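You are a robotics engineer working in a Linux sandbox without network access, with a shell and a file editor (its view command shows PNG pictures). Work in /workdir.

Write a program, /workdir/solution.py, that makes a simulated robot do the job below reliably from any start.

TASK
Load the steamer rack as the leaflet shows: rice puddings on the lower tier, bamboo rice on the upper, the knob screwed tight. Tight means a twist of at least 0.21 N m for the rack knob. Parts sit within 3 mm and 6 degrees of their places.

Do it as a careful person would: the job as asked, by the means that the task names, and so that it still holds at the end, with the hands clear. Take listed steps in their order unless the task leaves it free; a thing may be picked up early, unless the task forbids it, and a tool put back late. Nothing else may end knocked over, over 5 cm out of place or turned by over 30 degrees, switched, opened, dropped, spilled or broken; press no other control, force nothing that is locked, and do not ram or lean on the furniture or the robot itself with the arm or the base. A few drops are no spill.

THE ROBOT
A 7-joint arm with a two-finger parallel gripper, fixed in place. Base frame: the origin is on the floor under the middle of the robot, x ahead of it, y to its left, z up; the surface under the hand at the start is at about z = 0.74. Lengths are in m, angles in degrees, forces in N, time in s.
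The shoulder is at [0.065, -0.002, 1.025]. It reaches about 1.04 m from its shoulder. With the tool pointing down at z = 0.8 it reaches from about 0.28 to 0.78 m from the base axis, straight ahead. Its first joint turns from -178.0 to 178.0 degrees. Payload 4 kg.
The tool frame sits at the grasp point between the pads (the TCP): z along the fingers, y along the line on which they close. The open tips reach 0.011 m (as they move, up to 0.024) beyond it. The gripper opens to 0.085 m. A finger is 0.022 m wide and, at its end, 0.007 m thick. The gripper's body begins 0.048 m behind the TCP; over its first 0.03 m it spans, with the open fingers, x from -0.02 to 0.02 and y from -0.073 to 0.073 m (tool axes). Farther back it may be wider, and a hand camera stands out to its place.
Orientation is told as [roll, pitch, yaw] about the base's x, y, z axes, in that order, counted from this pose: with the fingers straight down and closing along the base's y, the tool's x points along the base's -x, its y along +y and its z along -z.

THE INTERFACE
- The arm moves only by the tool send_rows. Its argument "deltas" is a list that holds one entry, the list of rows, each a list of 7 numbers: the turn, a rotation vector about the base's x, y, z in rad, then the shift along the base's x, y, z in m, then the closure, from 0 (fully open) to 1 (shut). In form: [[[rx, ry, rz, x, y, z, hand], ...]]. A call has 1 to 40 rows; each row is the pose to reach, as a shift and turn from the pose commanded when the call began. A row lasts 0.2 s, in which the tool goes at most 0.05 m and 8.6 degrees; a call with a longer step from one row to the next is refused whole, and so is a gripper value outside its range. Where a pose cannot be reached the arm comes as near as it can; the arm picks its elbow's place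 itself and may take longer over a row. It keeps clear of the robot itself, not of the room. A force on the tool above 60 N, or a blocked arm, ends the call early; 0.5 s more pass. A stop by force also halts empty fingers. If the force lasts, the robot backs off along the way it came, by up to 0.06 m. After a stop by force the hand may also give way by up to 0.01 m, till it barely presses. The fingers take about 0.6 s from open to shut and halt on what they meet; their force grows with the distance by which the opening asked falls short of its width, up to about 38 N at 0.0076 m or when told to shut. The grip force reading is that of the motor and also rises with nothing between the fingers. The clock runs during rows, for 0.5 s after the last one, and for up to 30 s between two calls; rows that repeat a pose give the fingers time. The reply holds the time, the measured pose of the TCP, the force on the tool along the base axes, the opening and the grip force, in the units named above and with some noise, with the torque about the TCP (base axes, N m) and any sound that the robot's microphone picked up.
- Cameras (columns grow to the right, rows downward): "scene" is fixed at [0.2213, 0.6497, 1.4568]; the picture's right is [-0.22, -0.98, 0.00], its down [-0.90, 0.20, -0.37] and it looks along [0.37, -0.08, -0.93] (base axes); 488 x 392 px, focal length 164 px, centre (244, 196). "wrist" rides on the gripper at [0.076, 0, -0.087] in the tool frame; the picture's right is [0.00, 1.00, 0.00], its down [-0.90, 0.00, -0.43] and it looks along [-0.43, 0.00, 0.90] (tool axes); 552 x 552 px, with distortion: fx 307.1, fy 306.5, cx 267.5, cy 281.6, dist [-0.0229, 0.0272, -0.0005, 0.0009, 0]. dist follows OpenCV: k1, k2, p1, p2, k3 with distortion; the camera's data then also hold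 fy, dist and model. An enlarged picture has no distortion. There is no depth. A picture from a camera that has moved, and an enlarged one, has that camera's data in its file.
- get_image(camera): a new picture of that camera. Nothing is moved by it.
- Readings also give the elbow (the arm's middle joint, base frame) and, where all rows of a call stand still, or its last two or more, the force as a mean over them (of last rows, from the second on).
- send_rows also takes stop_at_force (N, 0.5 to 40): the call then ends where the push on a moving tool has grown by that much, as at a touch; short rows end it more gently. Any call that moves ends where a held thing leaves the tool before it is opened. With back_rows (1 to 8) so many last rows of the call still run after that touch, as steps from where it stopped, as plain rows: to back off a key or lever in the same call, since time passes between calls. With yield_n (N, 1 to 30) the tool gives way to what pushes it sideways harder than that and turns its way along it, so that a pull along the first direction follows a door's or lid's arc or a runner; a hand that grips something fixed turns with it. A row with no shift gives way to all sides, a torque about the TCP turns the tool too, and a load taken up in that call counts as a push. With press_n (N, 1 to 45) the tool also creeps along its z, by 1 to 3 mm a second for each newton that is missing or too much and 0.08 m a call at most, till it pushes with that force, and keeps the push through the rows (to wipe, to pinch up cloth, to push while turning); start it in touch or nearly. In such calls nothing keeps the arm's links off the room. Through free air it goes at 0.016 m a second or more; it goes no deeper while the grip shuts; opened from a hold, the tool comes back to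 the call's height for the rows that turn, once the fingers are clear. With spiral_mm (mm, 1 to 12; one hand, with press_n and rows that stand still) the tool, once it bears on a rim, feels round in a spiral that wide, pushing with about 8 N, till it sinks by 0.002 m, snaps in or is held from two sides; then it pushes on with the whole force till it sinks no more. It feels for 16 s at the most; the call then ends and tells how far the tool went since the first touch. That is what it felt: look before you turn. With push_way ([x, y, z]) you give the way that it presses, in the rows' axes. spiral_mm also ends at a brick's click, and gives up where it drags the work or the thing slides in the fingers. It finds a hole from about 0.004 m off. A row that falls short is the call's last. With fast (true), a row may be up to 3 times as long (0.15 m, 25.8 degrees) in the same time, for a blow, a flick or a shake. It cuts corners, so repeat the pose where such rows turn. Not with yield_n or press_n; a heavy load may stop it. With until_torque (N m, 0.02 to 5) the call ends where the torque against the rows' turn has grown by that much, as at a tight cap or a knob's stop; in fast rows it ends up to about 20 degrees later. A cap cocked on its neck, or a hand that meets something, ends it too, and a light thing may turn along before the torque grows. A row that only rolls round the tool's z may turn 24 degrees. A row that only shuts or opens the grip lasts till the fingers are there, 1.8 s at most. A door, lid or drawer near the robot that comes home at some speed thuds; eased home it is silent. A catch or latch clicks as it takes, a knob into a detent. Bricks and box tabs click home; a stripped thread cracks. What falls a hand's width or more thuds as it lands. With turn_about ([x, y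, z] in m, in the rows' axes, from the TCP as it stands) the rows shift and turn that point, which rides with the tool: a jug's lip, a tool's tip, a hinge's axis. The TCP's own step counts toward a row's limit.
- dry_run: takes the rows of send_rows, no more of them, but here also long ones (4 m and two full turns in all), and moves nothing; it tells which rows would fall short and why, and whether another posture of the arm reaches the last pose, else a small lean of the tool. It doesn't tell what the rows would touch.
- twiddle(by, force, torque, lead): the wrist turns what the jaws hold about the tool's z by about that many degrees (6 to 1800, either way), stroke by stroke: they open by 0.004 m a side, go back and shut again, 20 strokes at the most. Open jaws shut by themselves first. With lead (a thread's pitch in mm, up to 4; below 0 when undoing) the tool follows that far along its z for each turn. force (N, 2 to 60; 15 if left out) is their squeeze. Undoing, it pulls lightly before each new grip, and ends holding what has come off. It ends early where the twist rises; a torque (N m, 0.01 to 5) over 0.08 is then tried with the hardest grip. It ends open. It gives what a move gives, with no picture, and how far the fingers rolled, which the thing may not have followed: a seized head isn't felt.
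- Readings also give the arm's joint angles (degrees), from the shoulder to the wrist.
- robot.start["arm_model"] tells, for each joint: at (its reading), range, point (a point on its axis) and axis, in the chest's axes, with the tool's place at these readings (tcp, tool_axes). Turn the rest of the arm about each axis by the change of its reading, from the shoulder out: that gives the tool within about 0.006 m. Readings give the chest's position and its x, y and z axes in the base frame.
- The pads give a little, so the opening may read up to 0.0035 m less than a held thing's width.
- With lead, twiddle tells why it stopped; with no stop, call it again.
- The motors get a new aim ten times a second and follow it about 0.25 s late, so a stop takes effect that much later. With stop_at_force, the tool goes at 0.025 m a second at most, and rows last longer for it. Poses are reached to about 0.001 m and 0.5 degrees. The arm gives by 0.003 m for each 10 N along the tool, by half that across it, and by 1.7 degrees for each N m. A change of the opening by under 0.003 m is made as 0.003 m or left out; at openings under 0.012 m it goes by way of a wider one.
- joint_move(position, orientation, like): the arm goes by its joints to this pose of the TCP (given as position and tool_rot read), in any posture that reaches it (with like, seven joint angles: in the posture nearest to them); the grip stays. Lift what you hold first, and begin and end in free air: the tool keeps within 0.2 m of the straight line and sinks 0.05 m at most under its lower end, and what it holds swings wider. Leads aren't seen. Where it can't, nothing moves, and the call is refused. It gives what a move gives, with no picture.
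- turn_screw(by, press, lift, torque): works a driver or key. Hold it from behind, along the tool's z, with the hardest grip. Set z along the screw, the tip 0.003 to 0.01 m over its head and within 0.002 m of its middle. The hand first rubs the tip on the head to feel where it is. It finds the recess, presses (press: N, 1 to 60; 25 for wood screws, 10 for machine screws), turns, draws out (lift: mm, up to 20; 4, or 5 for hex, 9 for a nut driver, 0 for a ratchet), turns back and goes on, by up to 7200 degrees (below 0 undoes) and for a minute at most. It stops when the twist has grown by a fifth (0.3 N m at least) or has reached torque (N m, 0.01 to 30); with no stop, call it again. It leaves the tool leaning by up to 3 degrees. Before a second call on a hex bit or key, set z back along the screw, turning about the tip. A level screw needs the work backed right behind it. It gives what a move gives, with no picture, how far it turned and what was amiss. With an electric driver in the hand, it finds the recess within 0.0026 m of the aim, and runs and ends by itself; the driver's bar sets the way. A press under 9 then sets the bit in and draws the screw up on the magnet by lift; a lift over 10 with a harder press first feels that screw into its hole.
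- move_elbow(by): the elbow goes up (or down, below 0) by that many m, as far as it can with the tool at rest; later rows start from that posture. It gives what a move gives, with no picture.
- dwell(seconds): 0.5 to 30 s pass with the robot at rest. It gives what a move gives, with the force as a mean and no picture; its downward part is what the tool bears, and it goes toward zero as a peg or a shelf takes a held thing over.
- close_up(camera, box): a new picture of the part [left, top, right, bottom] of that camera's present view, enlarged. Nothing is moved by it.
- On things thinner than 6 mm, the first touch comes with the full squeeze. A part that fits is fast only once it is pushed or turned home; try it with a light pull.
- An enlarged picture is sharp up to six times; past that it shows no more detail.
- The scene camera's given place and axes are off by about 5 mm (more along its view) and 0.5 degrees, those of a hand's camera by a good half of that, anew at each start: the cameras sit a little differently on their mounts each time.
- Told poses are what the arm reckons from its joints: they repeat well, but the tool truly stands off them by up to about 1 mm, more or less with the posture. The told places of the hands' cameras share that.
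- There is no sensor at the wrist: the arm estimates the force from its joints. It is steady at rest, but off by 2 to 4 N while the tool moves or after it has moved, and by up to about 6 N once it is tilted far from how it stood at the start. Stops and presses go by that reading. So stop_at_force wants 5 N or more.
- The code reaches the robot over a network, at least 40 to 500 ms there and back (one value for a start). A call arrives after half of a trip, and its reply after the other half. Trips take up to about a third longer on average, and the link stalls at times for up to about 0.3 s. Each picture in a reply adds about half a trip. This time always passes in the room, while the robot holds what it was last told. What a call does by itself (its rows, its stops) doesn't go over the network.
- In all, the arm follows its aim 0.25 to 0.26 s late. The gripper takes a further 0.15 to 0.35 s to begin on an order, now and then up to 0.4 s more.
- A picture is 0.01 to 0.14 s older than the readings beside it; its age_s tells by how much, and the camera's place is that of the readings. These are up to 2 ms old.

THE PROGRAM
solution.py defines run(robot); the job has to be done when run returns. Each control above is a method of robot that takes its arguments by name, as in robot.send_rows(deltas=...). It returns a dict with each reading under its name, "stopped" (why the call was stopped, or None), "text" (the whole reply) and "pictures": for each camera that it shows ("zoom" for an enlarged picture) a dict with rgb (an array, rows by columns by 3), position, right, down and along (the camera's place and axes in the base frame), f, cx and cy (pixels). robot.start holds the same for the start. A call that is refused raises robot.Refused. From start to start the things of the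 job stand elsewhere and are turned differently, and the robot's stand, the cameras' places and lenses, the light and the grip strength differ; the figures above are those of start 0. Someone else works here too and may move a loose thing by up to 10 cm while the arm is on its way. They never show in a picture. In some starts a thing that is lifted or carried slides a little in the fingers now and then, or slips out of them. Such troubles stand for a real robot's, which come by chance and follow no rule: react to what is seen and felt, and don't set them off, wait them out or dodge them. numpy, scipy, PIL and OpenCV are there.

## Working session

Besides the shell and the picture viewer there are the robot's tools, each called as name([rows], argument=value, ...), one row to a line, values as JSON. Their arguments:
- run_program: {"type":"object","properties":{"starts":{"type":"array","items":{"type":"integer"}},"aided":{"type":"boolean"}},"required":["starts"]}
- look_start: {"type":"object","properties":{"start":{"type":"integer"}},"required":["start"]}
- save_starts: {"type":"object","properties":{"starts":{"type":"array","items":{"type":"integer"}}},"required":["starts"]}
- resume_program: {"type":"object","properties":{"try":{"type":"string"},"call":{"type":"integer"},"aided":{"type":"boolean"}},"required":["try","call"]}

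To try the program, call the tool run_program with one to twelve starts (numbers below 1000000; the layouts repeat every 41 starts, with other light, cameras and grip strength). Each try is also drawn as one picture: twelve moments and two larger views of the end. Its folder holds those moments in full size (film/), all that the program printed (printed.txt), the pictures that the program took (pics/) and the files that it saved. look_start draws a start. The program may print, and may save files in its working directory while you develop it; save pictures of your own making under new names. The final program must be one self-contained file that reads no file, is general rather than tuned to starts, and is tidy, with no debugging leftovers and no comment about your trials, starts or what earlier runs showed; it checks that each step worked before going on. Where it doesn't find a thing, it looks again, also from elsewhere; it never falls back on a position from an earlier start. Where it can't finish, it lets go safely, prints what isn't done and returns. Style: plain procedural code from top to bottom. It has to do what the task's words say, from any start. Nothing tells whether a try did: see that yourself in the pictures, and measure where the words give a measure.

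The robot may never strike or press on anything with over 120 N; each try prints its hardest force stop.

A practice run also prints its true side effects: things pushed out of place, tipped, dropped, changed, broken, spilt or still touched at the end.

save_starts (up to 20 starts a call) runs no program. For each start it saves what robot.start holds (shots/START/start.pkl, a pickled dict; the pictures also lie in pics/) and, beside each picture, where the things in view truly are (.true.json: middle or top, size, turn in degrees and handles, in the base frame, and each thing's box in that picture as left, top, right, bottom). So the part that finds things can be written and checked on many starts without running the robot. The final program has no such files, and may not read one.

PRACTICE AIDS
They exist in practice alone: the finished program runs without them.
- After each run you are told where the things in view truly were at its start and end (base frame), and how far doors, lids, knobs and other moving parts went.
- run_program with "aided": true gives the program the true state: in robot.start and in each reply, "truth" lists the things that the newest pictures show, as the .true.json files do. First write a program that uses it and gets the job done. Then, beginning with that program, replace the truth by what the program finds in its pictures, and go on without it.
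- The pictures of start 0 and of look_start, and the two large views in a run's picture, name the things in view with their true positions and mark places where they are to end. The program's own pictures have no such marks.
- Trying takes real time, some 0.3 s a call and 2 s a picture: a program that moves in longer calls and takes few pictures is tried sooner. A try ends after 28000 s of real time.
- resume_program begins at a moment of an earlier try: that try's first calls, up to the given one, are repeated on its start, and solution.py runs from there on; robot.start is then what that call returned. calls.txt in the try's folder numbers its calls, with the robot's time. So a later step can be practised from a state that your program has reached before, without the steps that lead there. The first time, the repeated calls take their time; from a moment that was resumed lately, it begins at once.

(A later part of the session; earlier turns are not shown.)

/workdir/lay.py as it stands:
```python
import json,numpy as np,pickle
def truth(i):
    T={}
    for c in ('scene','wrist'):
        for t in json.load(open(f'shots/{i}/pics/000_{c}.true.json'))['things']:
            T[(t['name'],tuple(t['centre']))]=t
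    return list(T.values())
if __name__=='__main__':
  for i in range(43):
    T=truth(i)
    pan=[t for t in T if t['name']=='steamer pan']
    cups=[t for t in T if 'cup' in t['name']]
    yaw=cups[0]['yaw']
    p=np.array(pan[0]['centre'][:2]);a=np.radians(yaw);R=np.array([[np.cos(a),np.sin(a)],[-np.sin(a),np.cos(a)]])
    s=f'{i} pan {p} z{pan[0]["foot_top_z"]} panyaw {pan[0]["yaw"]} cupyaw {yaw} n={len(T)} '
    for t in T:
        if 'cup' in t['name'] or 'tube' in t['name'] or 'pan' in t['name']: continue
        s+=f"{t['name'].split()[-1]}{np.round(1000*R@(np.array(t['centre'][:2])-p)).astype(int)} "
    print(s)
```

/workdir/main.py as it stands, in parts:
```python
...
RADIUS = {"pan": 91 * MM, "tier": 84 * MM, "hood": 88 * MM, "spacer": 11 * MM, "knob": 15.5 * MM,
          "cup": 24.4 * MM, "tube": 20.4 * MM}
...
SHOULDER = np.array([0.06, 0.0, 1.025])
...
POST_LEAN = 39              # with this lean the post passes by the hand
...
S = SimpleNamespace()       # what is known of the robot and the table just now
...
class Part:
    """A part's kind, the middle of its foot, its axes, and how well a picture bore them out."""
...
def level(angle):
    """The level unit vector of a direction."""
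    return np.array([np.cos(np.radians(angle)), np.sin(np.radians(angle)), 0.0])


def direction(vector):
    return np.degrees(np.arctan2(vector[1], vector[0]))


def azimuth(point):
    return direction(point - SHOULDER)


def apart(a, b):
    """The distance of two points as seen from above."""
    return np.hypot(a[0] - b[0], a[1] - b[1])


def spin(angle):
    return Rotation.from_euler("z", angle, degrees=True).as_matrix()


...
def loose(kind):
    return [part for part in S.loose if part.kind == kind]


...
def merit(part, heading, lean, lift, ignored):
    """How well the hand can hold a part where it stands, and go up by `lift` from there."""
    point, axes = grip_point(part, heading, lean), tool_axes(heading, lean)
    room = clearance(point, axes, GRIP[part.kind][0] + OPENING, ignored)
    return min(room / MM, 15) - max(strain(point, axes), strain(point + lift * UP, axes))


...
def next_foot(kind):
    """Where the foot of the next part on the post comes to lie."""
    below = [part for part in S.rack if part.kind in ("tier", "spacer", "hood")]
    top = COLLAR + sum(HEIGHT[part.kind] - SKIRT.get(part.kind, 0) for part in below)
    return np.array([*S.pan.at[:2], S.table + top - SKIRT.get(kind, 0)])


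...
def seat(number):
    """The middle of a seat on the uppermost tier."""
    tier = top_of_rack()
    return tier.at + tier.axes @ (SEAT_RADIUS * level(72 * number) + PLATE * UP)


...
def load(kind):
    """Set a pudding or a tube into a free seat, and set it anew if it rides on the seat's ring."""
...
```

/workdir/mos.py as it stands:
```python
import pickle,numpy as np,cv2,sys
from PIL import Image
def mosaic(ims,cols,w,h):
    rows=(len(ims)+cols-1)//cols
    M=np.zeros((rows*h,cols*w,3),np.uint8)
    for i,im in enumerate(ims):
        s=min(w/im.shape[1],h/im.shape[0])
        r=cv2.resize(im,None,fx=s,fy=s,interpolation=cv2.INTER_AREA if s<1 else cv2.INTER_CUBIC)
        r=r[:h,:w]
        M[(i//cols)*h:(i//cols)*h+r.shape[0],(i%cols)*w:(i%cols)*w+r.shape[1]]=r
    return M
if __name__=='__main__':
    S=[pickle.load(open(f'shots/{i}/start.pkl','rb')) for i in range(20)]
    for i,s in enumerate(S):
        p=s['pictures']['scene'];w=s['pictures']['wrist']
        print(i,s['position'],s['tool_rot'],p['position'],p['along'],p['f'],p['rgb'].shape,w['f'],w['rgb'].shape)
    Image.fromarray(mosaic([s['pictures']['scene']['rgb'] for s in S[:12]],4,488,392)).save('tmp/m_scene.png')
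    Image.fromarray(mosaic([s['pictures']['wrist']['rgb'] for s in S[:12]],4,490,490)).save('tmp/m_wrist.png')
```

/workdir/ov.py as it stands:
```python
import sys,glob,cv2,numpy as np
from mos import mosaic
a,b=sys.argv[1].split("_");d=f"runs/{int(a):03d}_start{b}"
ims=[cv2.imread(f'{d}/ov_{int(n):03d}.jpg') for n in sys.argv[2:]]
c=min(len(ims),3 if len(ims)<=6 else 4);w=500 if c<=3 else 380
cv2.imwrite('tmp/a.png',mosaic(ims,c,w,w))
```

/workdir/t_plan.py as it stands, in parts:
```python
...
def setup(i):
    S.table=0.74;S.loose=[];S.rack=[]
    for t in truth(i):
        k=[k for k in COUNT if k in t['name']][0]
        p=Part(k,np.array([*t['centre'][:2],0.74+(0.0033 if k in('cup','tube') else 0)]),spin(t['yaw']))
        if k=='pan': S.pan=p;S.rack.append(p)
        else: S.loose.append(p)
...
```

View /workdir/tmp/a.png

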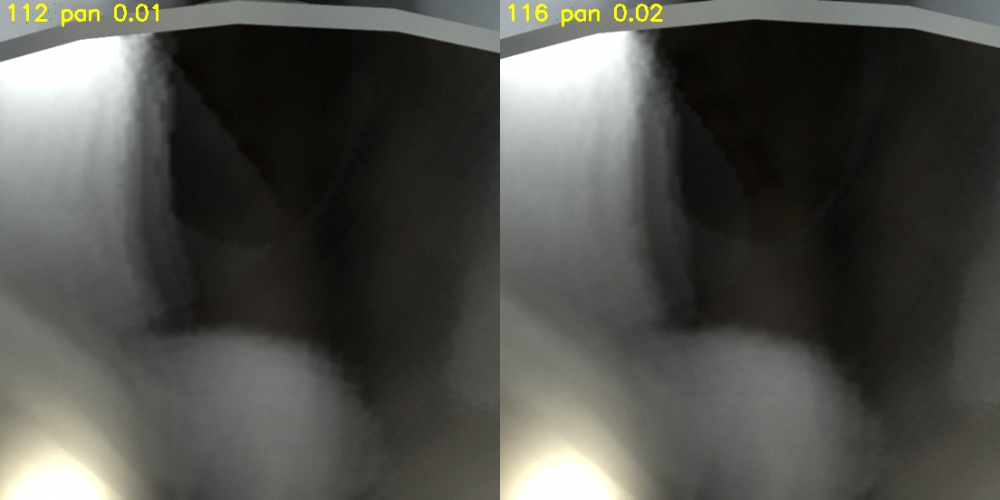

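```bash
cd /workdir && python ov.py 17_12 104 8 && cp tmp/a.png tmp/b.png; python ov.py 17_1 11 107; grep -B3 -A3 "FIT#104" runs/017_start12/log.txt | cut -c1-200;  grep  "pick hood" runs/017_start*/log.txt; grep "FIT.*fit_top\|find_rack\|FIT.*approach tier" runs/017_start1/log.txt | head -12 | cut -c1-160
```

```text
[431  801.7] send_rows n=9 d=(-0.0 0.0 220.7) h=1.00  -> (129.5 716.8 281.1) err (0.3 0.1 0.9) F (2.4 -1.9 -1.7) T (0.11 0.24 0.22) gap 21.2/33 j (105 44 17 58 24 58 114) 
[432  804.0] send_rows n=4 d=(-7.7 -79.8 0.0) h=1.00  -> (120.7 637.0 281.1) err (-1.1 -0.0 0.0) F (1.8 -0.7 -0.3) T (0.04 0.24 0.21) gap 21.2/32 j (98 33 -2 78 43 56 98) 
[433  807.2] send_rows n=13 d=(235.4 -123.4 -0.9) h=1.00  -> (357.2 513.7 280.1) err (1.1 0.1 -0.1) F (2.4 -2.0 -2.2) T (0.27 0.34 0.23) gap 20.4/33 j (83 33 8 79 38 63 88) 
[434  807.2]   FIT#104 find_pan pan s=0.83 at (464.0 514.8 1.2) off (-0.4 -0.2 0.2) up (-0.0 -0.0) yaw -0.0 TRUE d=(-1.0 0.8) z0 tilt0 yaw-45.0
[435  807.2]   FIT#105 check_grip hood s=0.61 at (365.7 514.5 240.3) off (0.2 0.9 -0.2) up (-0.1 0.3) yaw -38.3 TRUE d=(-1.3 0.5) z239 tilt0 yaw-68.0
[436  810.0] send_rows n=5 d=(98.3 0.3 -28.1) h=1.00  -> (455.3 513.7 251.0) err (-0.2 -0.3 -1.0) F (-1.1 -2.2 -1.2) T (0.25 -0.12 0.22) gap 20.4/33 j (73 38 8 76 38 56 94) 
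[437  811.0] send_rows n=2 d=(0.2 0.3 1.0) h=1.00  -> (455.4 513.8 253.1) err (-0.1 -0.2 1.1) F (0.7 -1.2 -0.6) T (0.16 0.13 0.14) gap 20.4/33 j (73 38 8 75 38 56 95) 
runs/017_start1/log.txt:[410  866.9] >> pick hood(148.3 484.2 740.8) 208.7 39
runs/017_start12/log.txt:[418  768.3] >> pick hood(137.0 722.7 740.2) 218.9 39
runs/017_start13/log.txt:[408  770.4] >> pick hood(554.0 416.7 741.0) 169.1 39
runs/017_start2/log.txt:[435  851.2] >> pick hood(40.5 556.5 740.6) 221.0 39
runs/017_start2/log.txt:[462  922.1] >> pick hood(37.3 556.2 740.6) 221.3 39
runs/017_start2/log.txt:[492  992.8] >> pick hood(39.0 558.0 740.6) 221.2 39
runs/017_start2/log.txt:[522 1065.4] >> pick hood(39.0 558.0 740.6) 221.2 39
runs/017_start2/log.txt:[552 1137.3] >> pick hood(39.0 558.0 740.6) 221.2 39
runs/017_start21/log.txt:[422  905.4] >> pick hood(43.5 735.0 740.3) 223.3 39
runs/017_start29/log.txt:[410  848.9] >> pick hood(161.8 592.2 740.1) 209.2 39
runs/017_start36/log.txt:[426  781.2] >> pick hood(-1.5 648.0 741.1) 230.4 39
[ 46  122.2]   FIT#7 approach tier s=0.86 at (299.0 315.7 0.9) off (0.7 1.1 0.1) up (0.0 -0.0) yaw 11.9 TRUE d=(-2.0 -0.3) z0 tilt0 yaw-42.0
[ 49  130.0] >> find_rack
[ 52  139.4]   FIT#8 fit_top pan s=0.92 at (484.1 383.9 0.9) off (-0.3 0.8 0.1) up (-1.2 2.0) yaw 0.0 TRUE d=(-0.9 -0.1) z0 tilt0 yaw-46.0
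[ 52  139.4]   FIT#9 fit_top pan s=0.92 at (484.1 383.9 0.9) off (-0.3 0.8 0.1) up (-1.2 2.0) yaw 0.0 TRUE d=(-0.9 -0.1) z0 tilt0 yaw-46.0
[ 60  161.8]   FIT#10 approach tier s=0.87 at (275.7 336.6 1.1) off (-0.1 0.9 0.3) up (0.0 -0.0) yaw 11.9 TRUE d=(-1.3 -0.4) z0 tilt0 yaw-42.0
[ 87  223.3]   FIT#15 fit_top tier s=0.92 at (486.0 383.4 28.8) off (0.2 0.4 -0.0) up (-0.0 0.0) yaw 5.9 TRUE d=(-2.0 0.4) z28 tilt0 yaw-48.0
[ 87  223.3]   FIT#16 fit_top tier s=0.92 at (486.0 383.4 28.8) off (0.2 0.4 -0.0) up (-0.0 0.0) yaw 5.9 TRUE d=(-2.0 0.4) z28 tilt0 yaw-48.0
[ 92  231.3]   FIT#18 fit_top tier s=0.87 at (485.9 383.4 28.8) off (-0.1 -0.0 -0.0) up (0.0 -0.1) yaw 5.9 TRUE d=(-2.1 0.4) z28 tilt0 yaw-48.0
[ 92  231.3]   FIT#19 fit_top tier s=0.87 at (485.9 383.4 28.8) off (-0.1 -0.0 -0.0) up (0.0 -0.1) yaw 5.9 TRUE d=(-2.1 0.4) z28 tilt0 yaw-48.0
[114  277.2]   FIT#23 fit_top tier s=0.94 at (486.2 383.0 29.4) off (0.3 -0.3 0.6) up (0.2 2.3) yaw 5.8 TRUE d=(-1.8 0.0) z24 tilt2 yaw-48.0
[114  277.2]   FIT#24 fit_top tier s=0.94 at (486.2 383.0 29.4) off (0.3 -0.3 0.6) up (0.2 2.3) yaw 5.8 TRUE d=(-1.8 0.0) z24 tilt2 yaw-48.0
[120  286.4]   FIT#26 fit_top tier s=0.88 at (485.9 383.4 29.3) off (-0.3 0.3 -0.1) up (0.1 2.4) yaw 5.8 TRUE d=(-2.1 0.4) z24 tilt2 yaw-48.0
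```

View /workdir/tmp/b.png

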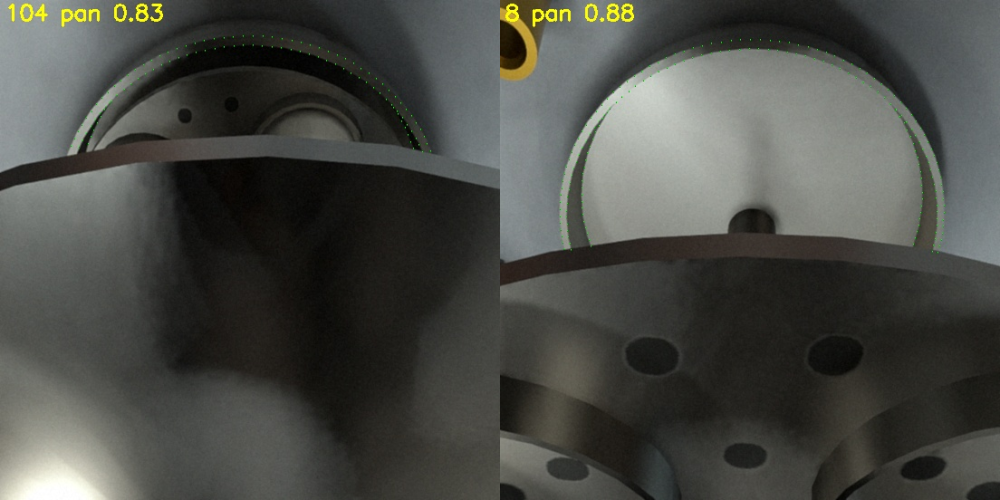

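View /workdir/tmp/a.png

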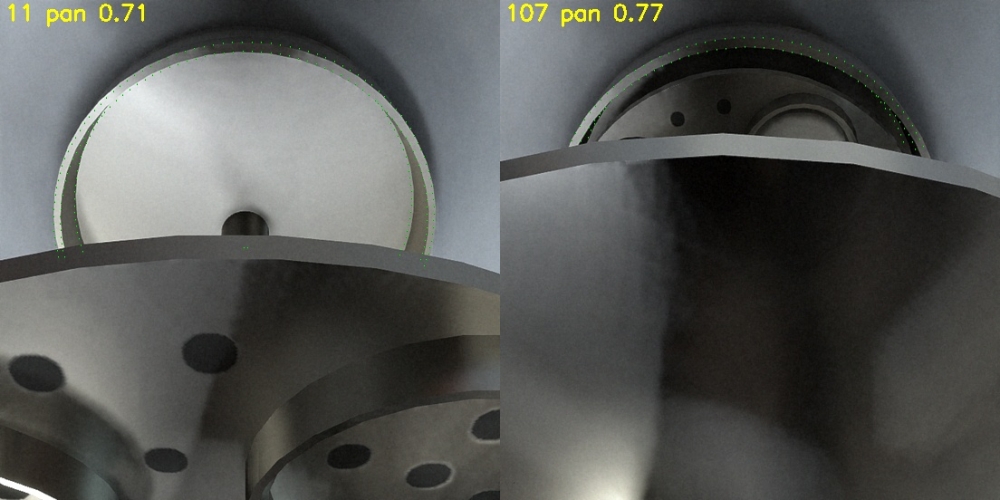

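```bash
cd /workdir && nproc && cat > t_mv.py <<'E'
import sys,numpy as np
from multiprocessing import Pool
from main import *
from t_plan import setup
def best_take(part,lift=0.07):
    return max((merit(part,azimuth(part.at)+s*t,POST_LEAN,lift,[part]),s*t) for s in (1,-1) for t in range(69,166,6))
def job(i):
    rng=np.random.default_rng(i); setup(i); out=[]
    if apart(S.pan.at,SHOULDER)>0.673: S.pan.at=S.pan.at-0.039*level(azimuth(S.pan.at))
    for k in ['tier']+['cup']*5+['spacer','tier']+['tube']*5+['spacer','hood']:
        if not loose(k): continue
        if k in('cup','tube'):
            p=min(loose(k),key=lambda p:apart(p.at,SHOULDER))
            n=[n for n in range(5) if all(q.kind!=k or apart(q.at,seat(n))>.03 for q in S.rack)][0];tg=Part(k,seat(n),np.eye(3))
        else:
            p=max(loose(k),key=lambda p:best_take(p)[0]) if MODE=='easy' else min(loose(k),key=lambda p:best_take(p)[0]-apart(p.at,SHOULDER))
            tg=Part(k,next_foot(k),spin(azimuth(S.pan.at)+180))
            base=best_take(p); home=p.at.copy(); ms=[]
            while len(ms)<12:
                p.at=home+rng.uniform(.03,.1)*level(rng.uniform(0,360))
                if all(apart(p.at,q.at)>RADIUS[k]+RADIUS[q.kind]+.015 for q in S.loose+S.rack if q is not p) and apart(p.at,SHOULDER)<.9: ms.append(best_take(p)[0])
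            p.at=home
            out.append((i,k,len([q for q in S.rack if q.kind==k]),round(apart(home,SHOULDER),2),round(base[0]),np.mean(np.array(ms)<2)))
        S.loose.remove(p);S.rack.append(tg)
    return out
for MODE in ('easy','hard'):
    with Pool(4) as P: R=sum(P.map(job,range(41)),[])
    print(MODE,'base<5:',[r[:5] for r in R if r[4]<5])
    for k,n in (('tier',0),('spacer',0),('tier',1),('spacer',1),('hood',0)):
        print('  ',k,n,np.mean([r[5] for r in R if r[1]==k and r[2]==n]).round(3))
E
time python t_mv.py; grep -A1 "approach tier" runs/017_start21/log.txt | grep FIT | cut -c1-150
```

```text
2
easy base<5: []
   tier 0 0.0
   spacer 0 0.002
   tier 1 0.0
   spacer 1 0.028
   hood 0 0.0
hard base<5: []
   tier 0 0.0
   spacer 0 0.018
   tier 1 0.0
   spacer 1 0.0
   hood 0 0.0
[ 56  141.3]   FIT#8 approach tier s=0.87 at (180.0 589.0 0.5) off (1.7 -0.2 0.1) up (0.0 0.0) yaw 11.8 TRUE d=(0.0 1.0) z0 tilt0 yaw-42.0
[ 74  188.3]   FIT#11 approach tier s=0.88 at (155.3 571.2 0.4) off (1.0 -0.0 0.1) up (0.0 0.0) yaw 11.6 TRUE d=(0.3 0.2) z0 tilt0 yaw-42.0
[252  549.8]   FIT#59 approach tier s=0.85 at (245.1 850.9 0.3) off (0.6 0.4 -0.0) up (0.0 0.0) yaw 14.5 TRUE d=(0.1 -0.1) z0 tilt0 yaw32.0
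real	1m25.603s
user	2m20.560s
sys	0m23.592s
```

```bash
cd /workdir && cat summ.py; python summ.py 17; grep -h "rolled" runs/017_start*/log.txt | awk '{printf "%s ", $0; print ""}' | sed 's/.*TEXT//' | cut -c1-70 | paste - - - - | cut -c1-250; grep -h "FIT.*seen_near knob\|FIT.*check_grip knob" runs/017_start*/log.txt | cut -c1-170
```

```text
import sys,re,glob,numpy as np
from collections import defaultdict
D=defaultdict(list)
for d in sum((sorted(glob.glob(f'runs/{int(a):03d}_*')) for a in sys.argv[1:]),[]):
    for l in open(d+'/log.txt'):
        m=re.search(r'FIT#(\d+) (\S+) (\S+) s=(\S+) at \((.*?)\) off \((.*?)\) up \((.*?)\)(?:.*TRUE d=\((.*?)\) z(\S+) tilt(\S+))?',l)
        if m:
            v=lambda s:np.array(s.split(),float)
            D[m[2]+' '+m[3]].append((float(m[4]),v(m[6]),np.hypot(*v(m[7])),np.hypot(*v(m[8])) if m[8] else 0,d[5:].replace('_start','_')+'#'+m[1]))
for k,L in D.items():
    s=np.array([x[0] for x in L]);o=np.array([x[1] for x in L]);oxy=np.hypot(o[:,0],o[:,1]);t=np.array([x[2] for x in L]);e=np.array([x[3] for x in L])
    print(f"{k:18s} n={len(L):3d} s med {np.median(s):.2f} min {s.min():.2f}[{L[s.argmin()][4]}] off {np.median(oxy):.1f} max {oxy.max():.1f}[{L[oxy.argmax()][4]}] dz {o[:,2].min():.1f}..{o[:,2].max():.1f} tilt max {t.max():.1f}[{L[t.argmax()][4]}]"+(f" true max {e.max():.1f}" if e.max() else ''))
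calibrate tier     n= 48 s med 0.91 min 0.85[017_1#6] off 4.0 max 8.4[017_2#3] dz -0.8..9.0 tilt max 0.5[017_29#5] true max 9.2
approach tier      n= 19 s med 0.86 min 0.14[017_2#7] off 1.1 max 12.8[017_2#7] dz -0.5..1.0 tilt max 0.0[017_1#7] true max 60.7
fit_top pan        n=  6 s med 0.92 min 0.92[017_1#8] off 0.6 max 0.9[017_1#8] dz 0.1..1.9 tilt max 2.3[017_1#8] true max 1.4
find_pan pan       n= 42 s med 0.89 min 0.00[017_2#120] off 0.6 max 28.3[017_2#112] dz -1.2..1.0 tilt max 2.3[017_1#11] true max 27.8
check_grip tier    n= 19 s med 0.61 min 0.34[017_2#14] off 1.0 max 3.9[017_2#12] dz -0.6..0.8 tilt max 1.3[017_2#12] true max 3.3
seen_near tier     n= 18 s med 0.84 min 0.42[017_2#17] off 0.6 max 2.5[017_2#16] dz -4.8..0.5 tilt max 2.5[017_2#17] true max 3.3
approach cup       n= 40 s med 0.95 min 0.84[017_10#27] off 0.8 max 3.6[017_36#19] dz 0.3..1.2 tilt max 0.0[017_1#14] true max 2.0
fit_top tier       n=338 s med 0.90 min 0.51[017_2#55] off 0.4 max 1.6[017_10#103] dz -0.9..1.0 tilt max 3.4[017_21#35] true max 3.6
check_grip cup     n= 80 s med 0.81 min 0.75[017_12#38] off 0.7 max 2.6[017_29#23] dz -0.9..1.0 tilt max 3.0[017_12#17] true max 2.9
seen_near cup      n= 40 s med 0.92 min 0.81[017_12#18] off 0.6 max 1.3[017_1#29] dz -3.7..0.6 tilt max 3.6[017_21#30] true max 3.5
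approach spacer    n= 20 s med 0.92 min 0.21[017_10#99] off 0.8 max 8.7[017_10#99] dz -0.7..0.2 tilt max 0.0[017_1#54] true max 52.3
check_grip spacer  n= 16 s med 0.81 min 0.72[017_12#53] off 0.9 max 1.5[017_2#61] dz -1.6..1.5 tilt max 1.3[017_36#105] true max 2.2
seen_near spacer   n= 15 s med 0.85 min 0.82[017_1#57] off 0.8 max 1.8[017_13#54] dz -0.7..0.3 tilt max 1.4[017_1#57] true max 2.3
approach tube      n= 41 s med 0.96 min 0.93[017_12#59] off 0.8 max 2.6[017_36#68] dz 0.1..0.7 tilt max 0.0[017_1#62] true max 2.3
check_grip tube    n= 80 s med 0.85 min 0.77[017_1#76] off 0.6 max 3.1[017_13#62] dz -3.7..0.9 tilt max 0.8[017_29#66] true max 3.1
seen_near tube     n= 40 s med 0.94 min 0.89[017_29#67] off 0.6 max 1.7[017_29#67] dz -2.8..0.4 tilt max 2.9[017_21#78] true max 3.3
approach hood      n= 11 s med 0.88 min 0.81[017_12#103] off 1.1 max 1.7[017_12#103] dz -0.3..0.4 tilt max 0.0[017_1#106] true max 2.9
check_grip hood    n=  6 s med 0.70 min 0.61[017_12#105] off 0.9 max 2.4[017_21#109] dz -1.0..0.2 tilt max 1.0[017_29#106] true max 2.7
seen_near hood     n=  6 s med 0.78 min 0.71[017_29#107] off 0.6 max 1.8[017_1#109] dz -0.3..0.4 tilt max 0.6[017_13#106] true max 2.9
approach knob      n=  6 s med 0.82 min 0.70[017_36#111] off 0.8 max 2.3[017_21#111] dz 0.1..1.7 tilt max 0.0[017_1#110] true max 1.5
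fit_top hood       n= 12 s med 0.81 min 0.75[017_1#111] off 0.4 max 0.7[017_1#111] dz -0.4..0.4 tilt max 0.6[017_36#112] true max 2.6
check_grip knob    n=  6 s med 0.84 min 0.82[017_21#114] off 1.9 max 2.7[017_13#110] dz -2.1..0.9 tilt max 2.0[017_13#110] true max 1.8
seen_near knob     n=  6 s med 0.77 min 0.73[017_29#112] off 0.6 max 0.9[017_12#111] dz 0.4..1.8 tilt max 1.6[017_1#114] true max 0.4
approach pan       n=  2 s med 0.78 min 0.78[017_21#7] off 0.6 max 0.7[017_29#7] dz 1.3..1.4 tilt max 0.0[017_21#7] true max 2.2
 fingers rolled: 1000.0 | strokes: 6 	 fingers rolled: 720.0 | strokes: 5 	 fingers rolled: 450.0 | strokes: 6 | stopped: the twist at the wrist 	 fingers rolled: 1.0 | strokes: 2 | stopped: the twist at the wrist ro
 fingers rolled: 990.0 | strokes: 6 	 fingers rolled: 710.0 | strokes: 5 	 fingers rolled: 450.0 | strokes: 5 | stopped: the twist at the wrist 	 fingers rolled: 1.0 | strokes: 2 | stopped: the twist at the wrist ro
 fingers rolled: 1000.0 | strokes: 6 	 fingers rolled: 710.0 | strokes: 5 	 fingers rolled: 450.0 | strokes: 5 | stopped: the twist at the wrist 	 fingers rolled: 2.0 | strokes: 2 | stopped: the twist at the wrist ro
 fingers rolled: 980.0 | strokes: 6 	 fingers rolled: 720.0 | strokes: 5 	 fingers rolled: 450.0 | strokes: 5 | stopped: the twist at the wrist 	 fingers rolled: 2.0 | strokes: 2 | stopped: the twist at the wrist ro
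 fingers rolled: 970.0 | strokes: 6 	 fingers rolled: 730.0 | strokes: 5 	 fingers rolled: 450.0 | strokes: 5 | stopped: the twist at the wrist 	 fingers rolled: 1.0 | strokes: 2 | stopped: the twist at the wrist ro
 fingers rolled: 990.0 | strokes: 6 	 fingers rolled: 730.0 | strokes: 5 	 fingers rolled: 414.0 | strokes: 5 | stopped: the twist at the wrist 	 fingers rolled: 1.0 | strokes: 2 | stopped: the twist at the wrist ro
[446  949.7]   FIT#113 check_grip knob s=0.84 at (485.8 380.8 253.4) off (-0.4 -1.1 -0.1) up (-0.4 1.8) yaw -145.5 
[455 1169.6]   FIT#114 seen_near knob s=0.74 at (486.1 383.7 192.1) off (0.2 0.5 1.3) up (-1.6 0.3) yaw 0.0 
[460  861.0]   FIT#110 check_grip knob s=0.84 at (462.0 515.0 252.2) off (-1.1 0.4 -0.7) up (-0.9 1.0) yaw -159.6 
[471 1070.4]   FIT#111 seen_near knob s=0.75 at (463.8 515.4 192.0) off (-0.7 0.5 1.8) up (-1.2 -0.4) yaw -0.0 
[451  863.7]   FIT#110 check_grip knob s=0.90 at (689.7 39.7 253.0) off (-1.5 2.3 -0.6) up (1.3 1.5) yaw -147.7 
[462 1077.5]   FIT#111 seen_near knob s=0.82 at (691.1 36.5 191.5) off (0.3 -0.0 0.4) up (-0.6 1.2) yaw 0.0 
[460  993.0]   FIT#114 check_grip knob s=0.82 at (398.5 567.0 250.6) off (2.3 -1.4 -2.1) up (-0.9 0.7) yaw -166.4 TRUE d=(1.5 -1.0) z251 tilt0 yaw177.0
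[470 1206.3]   FIT#115 seen_near knob s=0.79 at (398.4 572.9 191.6) off (0.2 0.1 1.3) up (-1.3 0.2) yaw 0.0 TRUE d=(0.4 -0.1) z190 tilt0 yaw161.0
[449  932.8]   FIT#111 check_grip knob s=0.82 at (548.6 446.6 253.2) off (1.1 0.4 0.9) up (-0.7 0.9) yaw -159.9 
[458 1144.6]   FIT#112 seen_near knob s=0.73 at (553.2 451.2 191.1) off (-0.4 -0.7 1.0) up (-1.2 0.1) yaw 0.0 
[461  840.4]   FIT#114 check_grip knob s=0.84 at (372.5 474.1 251.8) off (1.7 -1.9 -1.5) up (-1.4 0.4) yaw -75.8 
[472 1049.8]   FIT#115 seen_near knob s=0.78 at (369.2 476.3 192.4) off (-0.5 -0.3 1.3) up (-1.2 0.8) yaw 0.0 
```

```bash
cd /workdir && grep "FIT#1[1-8] \|FIT#55 \|FIT#56 \|FIT#6[4-8] " runs/017_start2/log.txt | cut -c1-170; grep "<< cal" runs/017_start*/log.txt; sed -n '/FIT#12 /,/FIT#18 /p' runs/017_start2/log.txt | grep -v FIT | cut -c1-190; python ov.py 17_2 12 14 16 17 18 55
```

```text
[ 75  184.7]   FIT#11 find_pan pan s=0.78 at (396.5 411.1 2.7) off (-0.4 -0.0 0.1) up (-0.2 -0.2) yaw -0.0 TRUE d=(0.5 1.1) z0 tilt0 yaw-43.0
[ 76  184.7]   FIT#12 check_grip tier s=0.35 at (293.5 409.3 247.5) off (-3.6 1.6 -0.2) up (-0.9 0.9) yaw 21.3 TRUE d=(-1.5 -0.7) z245 tilt1 yaw114.0
[ 81  194.2]   FIT#13 check_grip tier s=0.37 at (396.7 410.8 226.4) off (0.8 -0.3 -0.5) up (-0.6 -0.1) yaw 22.5 TRUE d=(2.7 -1.2) z225 tilt0 yaw114.0
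[ 85  201.9]   FIT#14 check_grip tier s=0.34 at (396.0 410.6 226.8) off (2.0 -0.0 -0.6) up (0.2 -0.2) yaw 21.7 TRUE d=(3.0 -1.4) z226 tilt0 yaw114.0
[ 91  211.1]   FIT#15 check_grip tier s=0.35 at (395.8 410.3 226.6) off (-1.5 -0.8 0.3) up (-0.3 0.1) yaw 22.0 TRUE d=(-0.2 -1.7) z224 tilt0 yaw114.0
[ 98  232.1]   FIT#16 seen_near tier s=0.43 at (394.4 412.5 28.5) off (-2.1 1.4 -0.2) up (-1.1 -0.1) yaw 22.0 TRUE d=(-0.6 0.5) z28 tilt0 yaw114.0
[100  234.4]   FIT#17 seen_near tier s=0.42 at (396.0 413.0 23.9) off (-0.5 1.9 -4.8) up (1.2 -2.2) yaw 22.4 TRUE d=(1.0 1.0) z28 tilt0 yaw114.0
[102  236.7]   FIT#18 seen_near tier s=0.90 at (396.1 412.2 28.7) off (-0.4 1.1 0.1) up (-0.4 -0.2) yaw 24.2 TRUE d=(1.1 0.2) z28 tilt0 yaw114.0
[227  468.5]   FIT#55 fit_top tier s=0.51 at (395.9 412.4 28.7) off (-0.3 0.7 -0.3) up (-0.3 0.3) yaw 24.0 TRUE d=(0.9 0.4) z28 tilt0 yaw114.0
[227  468.5]   FIT#56 fit_top tier s=0.51 at (395.9 412.4 28.7) off (-0.3 0.7 -0.3) up (-0.3 0.3) yaw 24.0 TRUE d=(0.9 0.4) z28 tilt0 yaw114.0
[269  556.5]   FIT#64 find_pan pan s=0.95 at (396.3 411.6 2.1) off (0.3 -0.6 0.3) up (-0.2 -0.2) yaw -0.0 TRUE d=(0.3 0.6) z0 tilt0 yaw-43.0
[270  556.5]   FIT#65 check_grip tier s=0.60 at (300.4 382.5 248.8) off (-0.0 1.3 0.5) up (0.0 -0.0) yaw 24.2 TRUE d=(-0.6 1.5) z248 tilt0 yaw-30.0
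[279  576.9]   FIT#66 seen_near tier s=0.86 at (395.9 411.6 96.9) off (-0.4 -0.0 0.3) up (0.1 0.1) yaw 24.1 TRUE d=(-0.1 1.6) z96 tilt0 yaw-30.0
[284  587.6]   FIT#67 approach tube s=0.97 at (446.0 70.5 4.1) off (0.5 -0.2 0.2) up (0.0 0.0) yaw -0.0 TRUE d=(0.0 0.5) z4 tilt0 yaw-48.0
[291  601.5]   FIT#68 fit_top tier s=0.91 at (395.6 411.5 96.6) off (-0.3 -0.1 -0.3) up (0.1 0.0) yaw 24.2 TRUE d=(-0.4 1.5) z96 tilt0 yaw-30.0
runs/017_start1/log.txt:[ 27   59.5] << calibrate True shift (2.2 -0.4 -0.1) turn (0.29 0.14 0.10) table 0.7408
runs/017_start10/log.txt:[ 31   70.8] << calibrate True shift (-2.4 -0.7 1.3) turn (-0.20 0.07 0.00) table 0.7403
runs/017_start12/log.txt:[ 44   93.0] << calibrate True shift (0.2 0.1 0.3) turn (0.24 0.03 0.05) table 0.7402
runs/017_start13/log.txt:[ 35   72.7] << calibrate True shift (-1.8 0.6 -0.2) turn (-0.19 -0.12 -0.24) table 0.7410
runs/017_start2/log.txt:[ 31   72.0] << calibrate True shift (-1.2 2.5 8.5) turn (0.14 -0.11 -0.03) table 0.7406
runs/017_start21/log.txt:[ 29   69.0] << calibrate True shift (1.2 -0.3 0.1) turn (0.22 0.02 0.21) table 0.7403
runs/017_start29/log.txt:[ 32   72.0] << calibrate True shift (-1.7 1.2 0.2) turn (0.34 0.11 0.33) table 0.7401
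runs/017_start36/log.txt:[ 29   56.8] << calibrate True shift (-1.4 0.6 -1.2) turn (0.13 -0.33 0.00) table 0.7411
[ 77  188.1] send_rows n=5 d=(99.3 3.2 -35.1) h=1.00  -> (387.8 411.3 244.3) err (-0.4 -0.1 -0.9) F (-0.1 1.2 -4.3) T (-0.12 -0.02 0.01) gap 20.4/40 j (62 25 -14 102 56 55 74) 
[ 78  189.2] send_rows n=2 d=(0.4 0.1 0.9) h=1.00  -> (388.1 411.6 245.1) err (-0.1 0.2 -0.1) F (-0.2 1.1 -4.3) T (-0.12 -0.05 0.01) gap 20.4/41 j (62 25 -14 101 55 55 74) 
[ 79  193.0] send_rows n=21 d=(0.1 -0.2 -39.9) h=1.00 {'stop_at_force': 5.5} -> (388.5 411.0 217.6) err (0.3 -0.4 12.4) F (1.8 -0.5 -5.6) T (0.11 -0.12 0.02) gap 20.4/41 j (63 28 -13 103 58 
[ 79  193.0]    TEXT stopped in row 16: the force on the tool changed by as much as was asked; the commanded pose now lies on the row's line, as far along as the tool got
[ 80  194.2] send_rows n=3 d=(-0.0 0.0 41.6) h=1.00  -> (387.8 411.4 259.5) err (-0.7 0.4 0.3) F (0.6 2.0 -4.7) T (-0.13 -0.04 -0.17) gap 20.4/41 j (61 24 -15 100 54 57 78) 
[ 82  196.4] send_rows n=2 d=(-1.1 -0.0 -14.3) h=1.00  -> (387.0 411.9 244.8) err (0.3 0.5 -0.4) F (0.2 0.5 -2.3) T (0.03 0.14 -0.11) gap 20.4/40 j (62 25 -14 102 56 56 74) 
[ 83  200.6] send_rows n=21 d=(-0.3 -0.5 -39.6) h=1.00 {'stop_at_force': 5.5} -> (387.8 410.3 211.5) err (1.1 -1.1 6.3) F (4.0 0.2 -5.2) T (0.00 0.11 -0.16) gap 20.4/41 j (63 28 -13 104 59 5
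[ 83  200.6]    TEXT stopped in row 18: the force on the tool changed by as much as was asked; the commanded pose now lies on the row's line, as far along as the tool got
[ 84  201.9] send_rows n=3 d=(0.0 0.0 47.7) h=1.00  -> (386.0 410.7 260.1) err (-1.8 0.4 0.9) F (1.9 0.6 -3.0) T (-0.09 0.32 -0.14) gap 20.4/40 j (60 24 -16 100 54 57 77) 
[ 86  203.9] send_rows n=2 d=(3.7 0.8 -14.9) h=1.00  -> (390.5 411.5 245.0) err (0.8 0.0 -0.2) F (0.6 2.0 -3.4) T (-0.16 0.13 -0.18) gap 20.4/41 j (61 25 -15 101 56 55 75) 
[ 87  205.0] send_rows n=2 d=(-0.8 -0.0 0.2) h=1.00  -> (389.9 412.0 244.6) err (0.2 0.5 -0.6) F (-0.9 2.0 -2.2) T (-0.13 0.15 -0.23) gap 20.4/40 j (61 25 -15 101 56 56 74) 
[ 88  206.0] send_rows n=2 d=(-0.2 -0.5 0.6) h=1.00  -> (389.8 411.0 245.6) err (0.1 -0.5 0.4) F (0.5 2.4 -3.6) T (-0.12 0.16 -0.26) gap 20.4/41 j (61 25 -15 101 55 56 75) 
[ 89  209.7] send_rows n=21 d=(-0.1 0.5 -40.4) h=1.00 {'stop_at_force': 5.5} -> (389.5 410.8 218.5) err (-0.2 -0.7 13.3) F (1.4 1.3 -4.4) T (0.01 0.08 -0.21) gap 20.4/41 j (61 27 -14 103 58 
[ 89  209.7]    TEXT stopped in row 15: the force on the tool changed by as much as was asked; the commanded pose now lies on the row's line, as far along as the tool got
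[ 90  211.1] send_rows n=3 d=(-0.0 0.0 40.7) h=1.00  -> (389.0 411.3 258.9) err (-0.5 0.5 -0.3) F (1.3 -1.1 -6.0) T (0.25 -0.17 0.07) gap 20.4/41 j (60 24 -16 100 54 57 77) 
[ 92  213.2] send_rows n=2 d=(-0.8 -1.4 -13.7) h=1.00  -> (387.8 410.4 245.0) err (-0.4 0.5 -0.2) F (1.6 1.5 -3.5) T (-0.12 0.19 -0.14) gap 20.4/41 j (61 25 -15 101 56 56 74) 
[ 93  218.1] send_rows n=21 d=(0.4 -0.5 -39.8) h=1.00 {'stop_at_force': 5.5} -> (388.5 409.4 205.2) err (0.3 -0.5 -0.0) F (1.6 4.8 -3.3) T (-0.32 0.30 -0.28) gap 20.4/41 j (62 28 -14 105 60 
[ 94  226.4] send_rows n=37 d=(-0.3 2.0 -140.0) h=1.00 {'stop_at_force': 8} -> (388.9 411.3 65.4) err (0.7 -0.1 0.2) F (2.6 1.0 -2.8) T (-0.02 0.37 -0.13) gap 20.4/41 j (67 44 -7 110 79 41 4
[ 95  229.2] send_rows n=12 d=(-0.7 0.1 -7.2) h=1.00 {'stop_at_force': 5} -> (388.4 411.3 61.6) err (0.2 -0.1 3.4) F (2.0 0.1 -4.0) T (0.11 0.19 -0.11) gap 20.4/41 j (67 45 -6 110 80 42 40) 
[ 95  229.2]    TEXT stopped in row 11: the force on the tool changed by as much as was asked; the commanded pose now lies on the row's line, as far along as the tool got
[ 96  230.6] send_rows n=2 d=(0.0 0.0 0.0) h=0.60  -> (387.7 411.6 61.7) err (-0.7 0.3 0.1) F (1.8 -0.3 -1.8) T (0.23 0.15 -0.04) gap 34.8/0 j (67 45 -7 110 80 42 40) 
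[ 97  232.1] send_rows n=4 d=(0.0 0.0 70.0) h=0.60  -> (387.9 411.6 131.8) err (0.2 0.0 0.1) F (0.7 2.1 -0.9) T (-0.05 0.01 -0.32) gap 34.8/0 j (64 36 -11 108 70 46 54) 
[ 99  234.4] send_rows n=4 d=(0.0 0.0 70.0) h=0.60  -> (388.1 411.9 201.6) err (0.2 0.3 -0.2) F (1.0 1.6 -1.9) T (-0.05 0.00 -0.24) gap 34.8/0 j (62 29 -14 104 61 52 66) 
[101  236.7] send_rows n=4 d=(0.0 -0.0 70.0) h=0.60  -> (387.7 411.6 271.3) err (-0.4 -0.3 -0.3) F (1.6 0.7 -2.2) T (0.06 0.09 0.09) gap 34.8/0 j (59 23 -18 98 53 59 78) 
```

View /workdir/tmp/a.png

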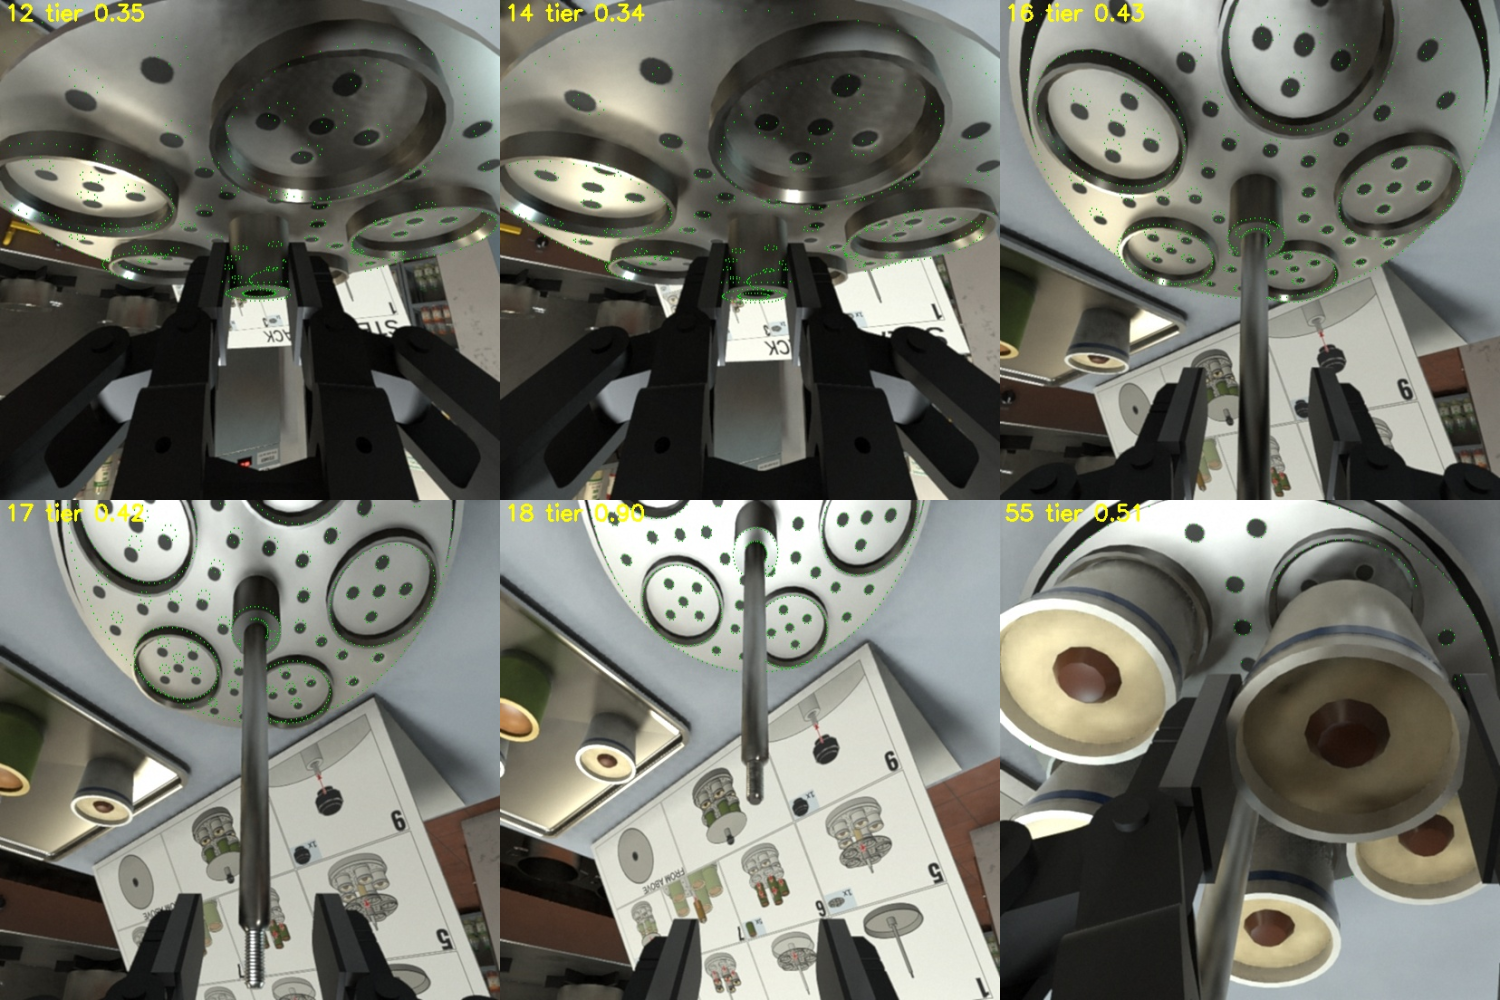

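```bash
cd /workdir && cat fitlib.py; grep "FIT#[7-9] \|FIT#10 \|pick tier" runs/017_start2/log.txt | cut -c1-170; python - <<'E'
import pickle,numpy as np
from main import *
for n in (10,12,13,16,17,18):
    d=pickle.load(open(f'runs/017_start2/fit_{n:03d}.pkl','rb'))
    print(n,direction(d['guess']['axes'][:,0]),direction(d['fit']['axes'][:,0]),d['a'],d['k'])
E
```

```text
import glob,pickle,cv2,numpy as np
from main import *
import main
from mos import mosaic
def getfit(run,n):
    a,b=run.split('_');d=f'runs/{int(a):03d}_start{b}'
    r=pickle.load(open(f'{d}/fit_{n:03d}.pkl','rb'))
    r['pic']=SimpleNamespace(**r['pic']);r['pic'].rgb=r['pic'].rgb.astype(np.float32)
    r['pic'].scene=[Part(**p) for p in getattr(r['pic'],'scene',[])]
    if isinstance(r['guess'],dict): r['guess']=Part(**r['guess'])
    return r
def draw(pic,at,circles,axes=np.eye(3),col=(0,255,0),im=None,k=2):
    if im is None: im=cv2.resize(pic.rgb.astype(np.uint8),None,fx=k,fy=k,interpolation=cv2.INTER_CUBIC)
    for x,y,r,z in circles:
        P=np.array([np.array([x,y,z])+r*level(a) for a in range(0,360,3 if r>20 else 15)])*MM
        u,_=project(pic,at+P@axes.T)
        for p in u: cv2.circle(im,tuple(int(v) for v in np.round((p+.5)*k-.5)),1,col,-1)
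    return im
def out(im): cv2.imwrite('tmp/a.png',im[...,::-1])
[ 46  114.2] >> pick tier(250.5 652.5 740.6) 211.7 39
[ 52  133.4]   FIT#7 approach tier s=0.14 at (239.1 646.7 1.6) off (-11.4 -5.8 1.0) up (-0.0 -0.0) yaw 45.7 TRUE d=(-47.9 -37.3) z0 tilt0 yaw132.0
[ 56  146.0]   FIT#8 fit_top pan s=0.92 at (396.9 411.1 2.6) off (0.4 0.4 1.9) up (-0.2 -0.2) yaw -0.0 TRUE d=(0.9 1.1) z0 tilt0 yaw-43.0
[ 56  146.0]   FIT#9 fit_top pan s=0.92 at (396.9 411.1 2.6) off (0.4 0.4 1.9) up (-0.2 -0.2) yaw -0.0 TRUE d=(0.9 1.1) z0 tilt0 yaw-43.0
[ 61  156.2] >> pick tier(298.5 694.5 740.6) 209.0 39
[ 66  170.1]   FIT#10 approach tier s=0.87 at (299.4 693.8 0.7) off (0.9 -0.7 0.1) up (0.0 0.0) yaw 42.3 TRUE d=(1.4 0.8) z0 tilt0 yaw132.0
[254  522.3] >> pick tier(190.3 388.2 740.6) 182.4 39
10 42.0 42.346836929739695 (0.012,) {'rise_slack': 0.001}
12 15.068303122302476 21.282095288438878 (0.006,) {'rises': array([ 0.   , -0.003, -0.006, -0.009, -0.012]), 'rise_slack': 0.003, 'tilt_slack': 2}
13 15.284285490625846 22.46583476514199 (0.006,) {'rises': array([ 0.   , -0.003, -0.006, -0.009, -0.012]), 'rise_slack': 0.003, 'tilt_slack': 2}
16 15.120653050960955 22.030390213944813 (0.01,) {'rises': (0, 0.005, -0.005), 'rise_slack': 0.003, 'tilt_slack': 2}
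17 15.120653050960955 22.41649095645568 (0.01,) {'rises': (0, 0.005, -0.005), 'rise_slack': 0.003, 'tilt_slack': 2}
18 15.120653050960955 24.151474101772575 (0.01,) {'rises': (0, 0.005, -0.005), 'rise_slack': 0.003, 'tilt_slack': 2}
```

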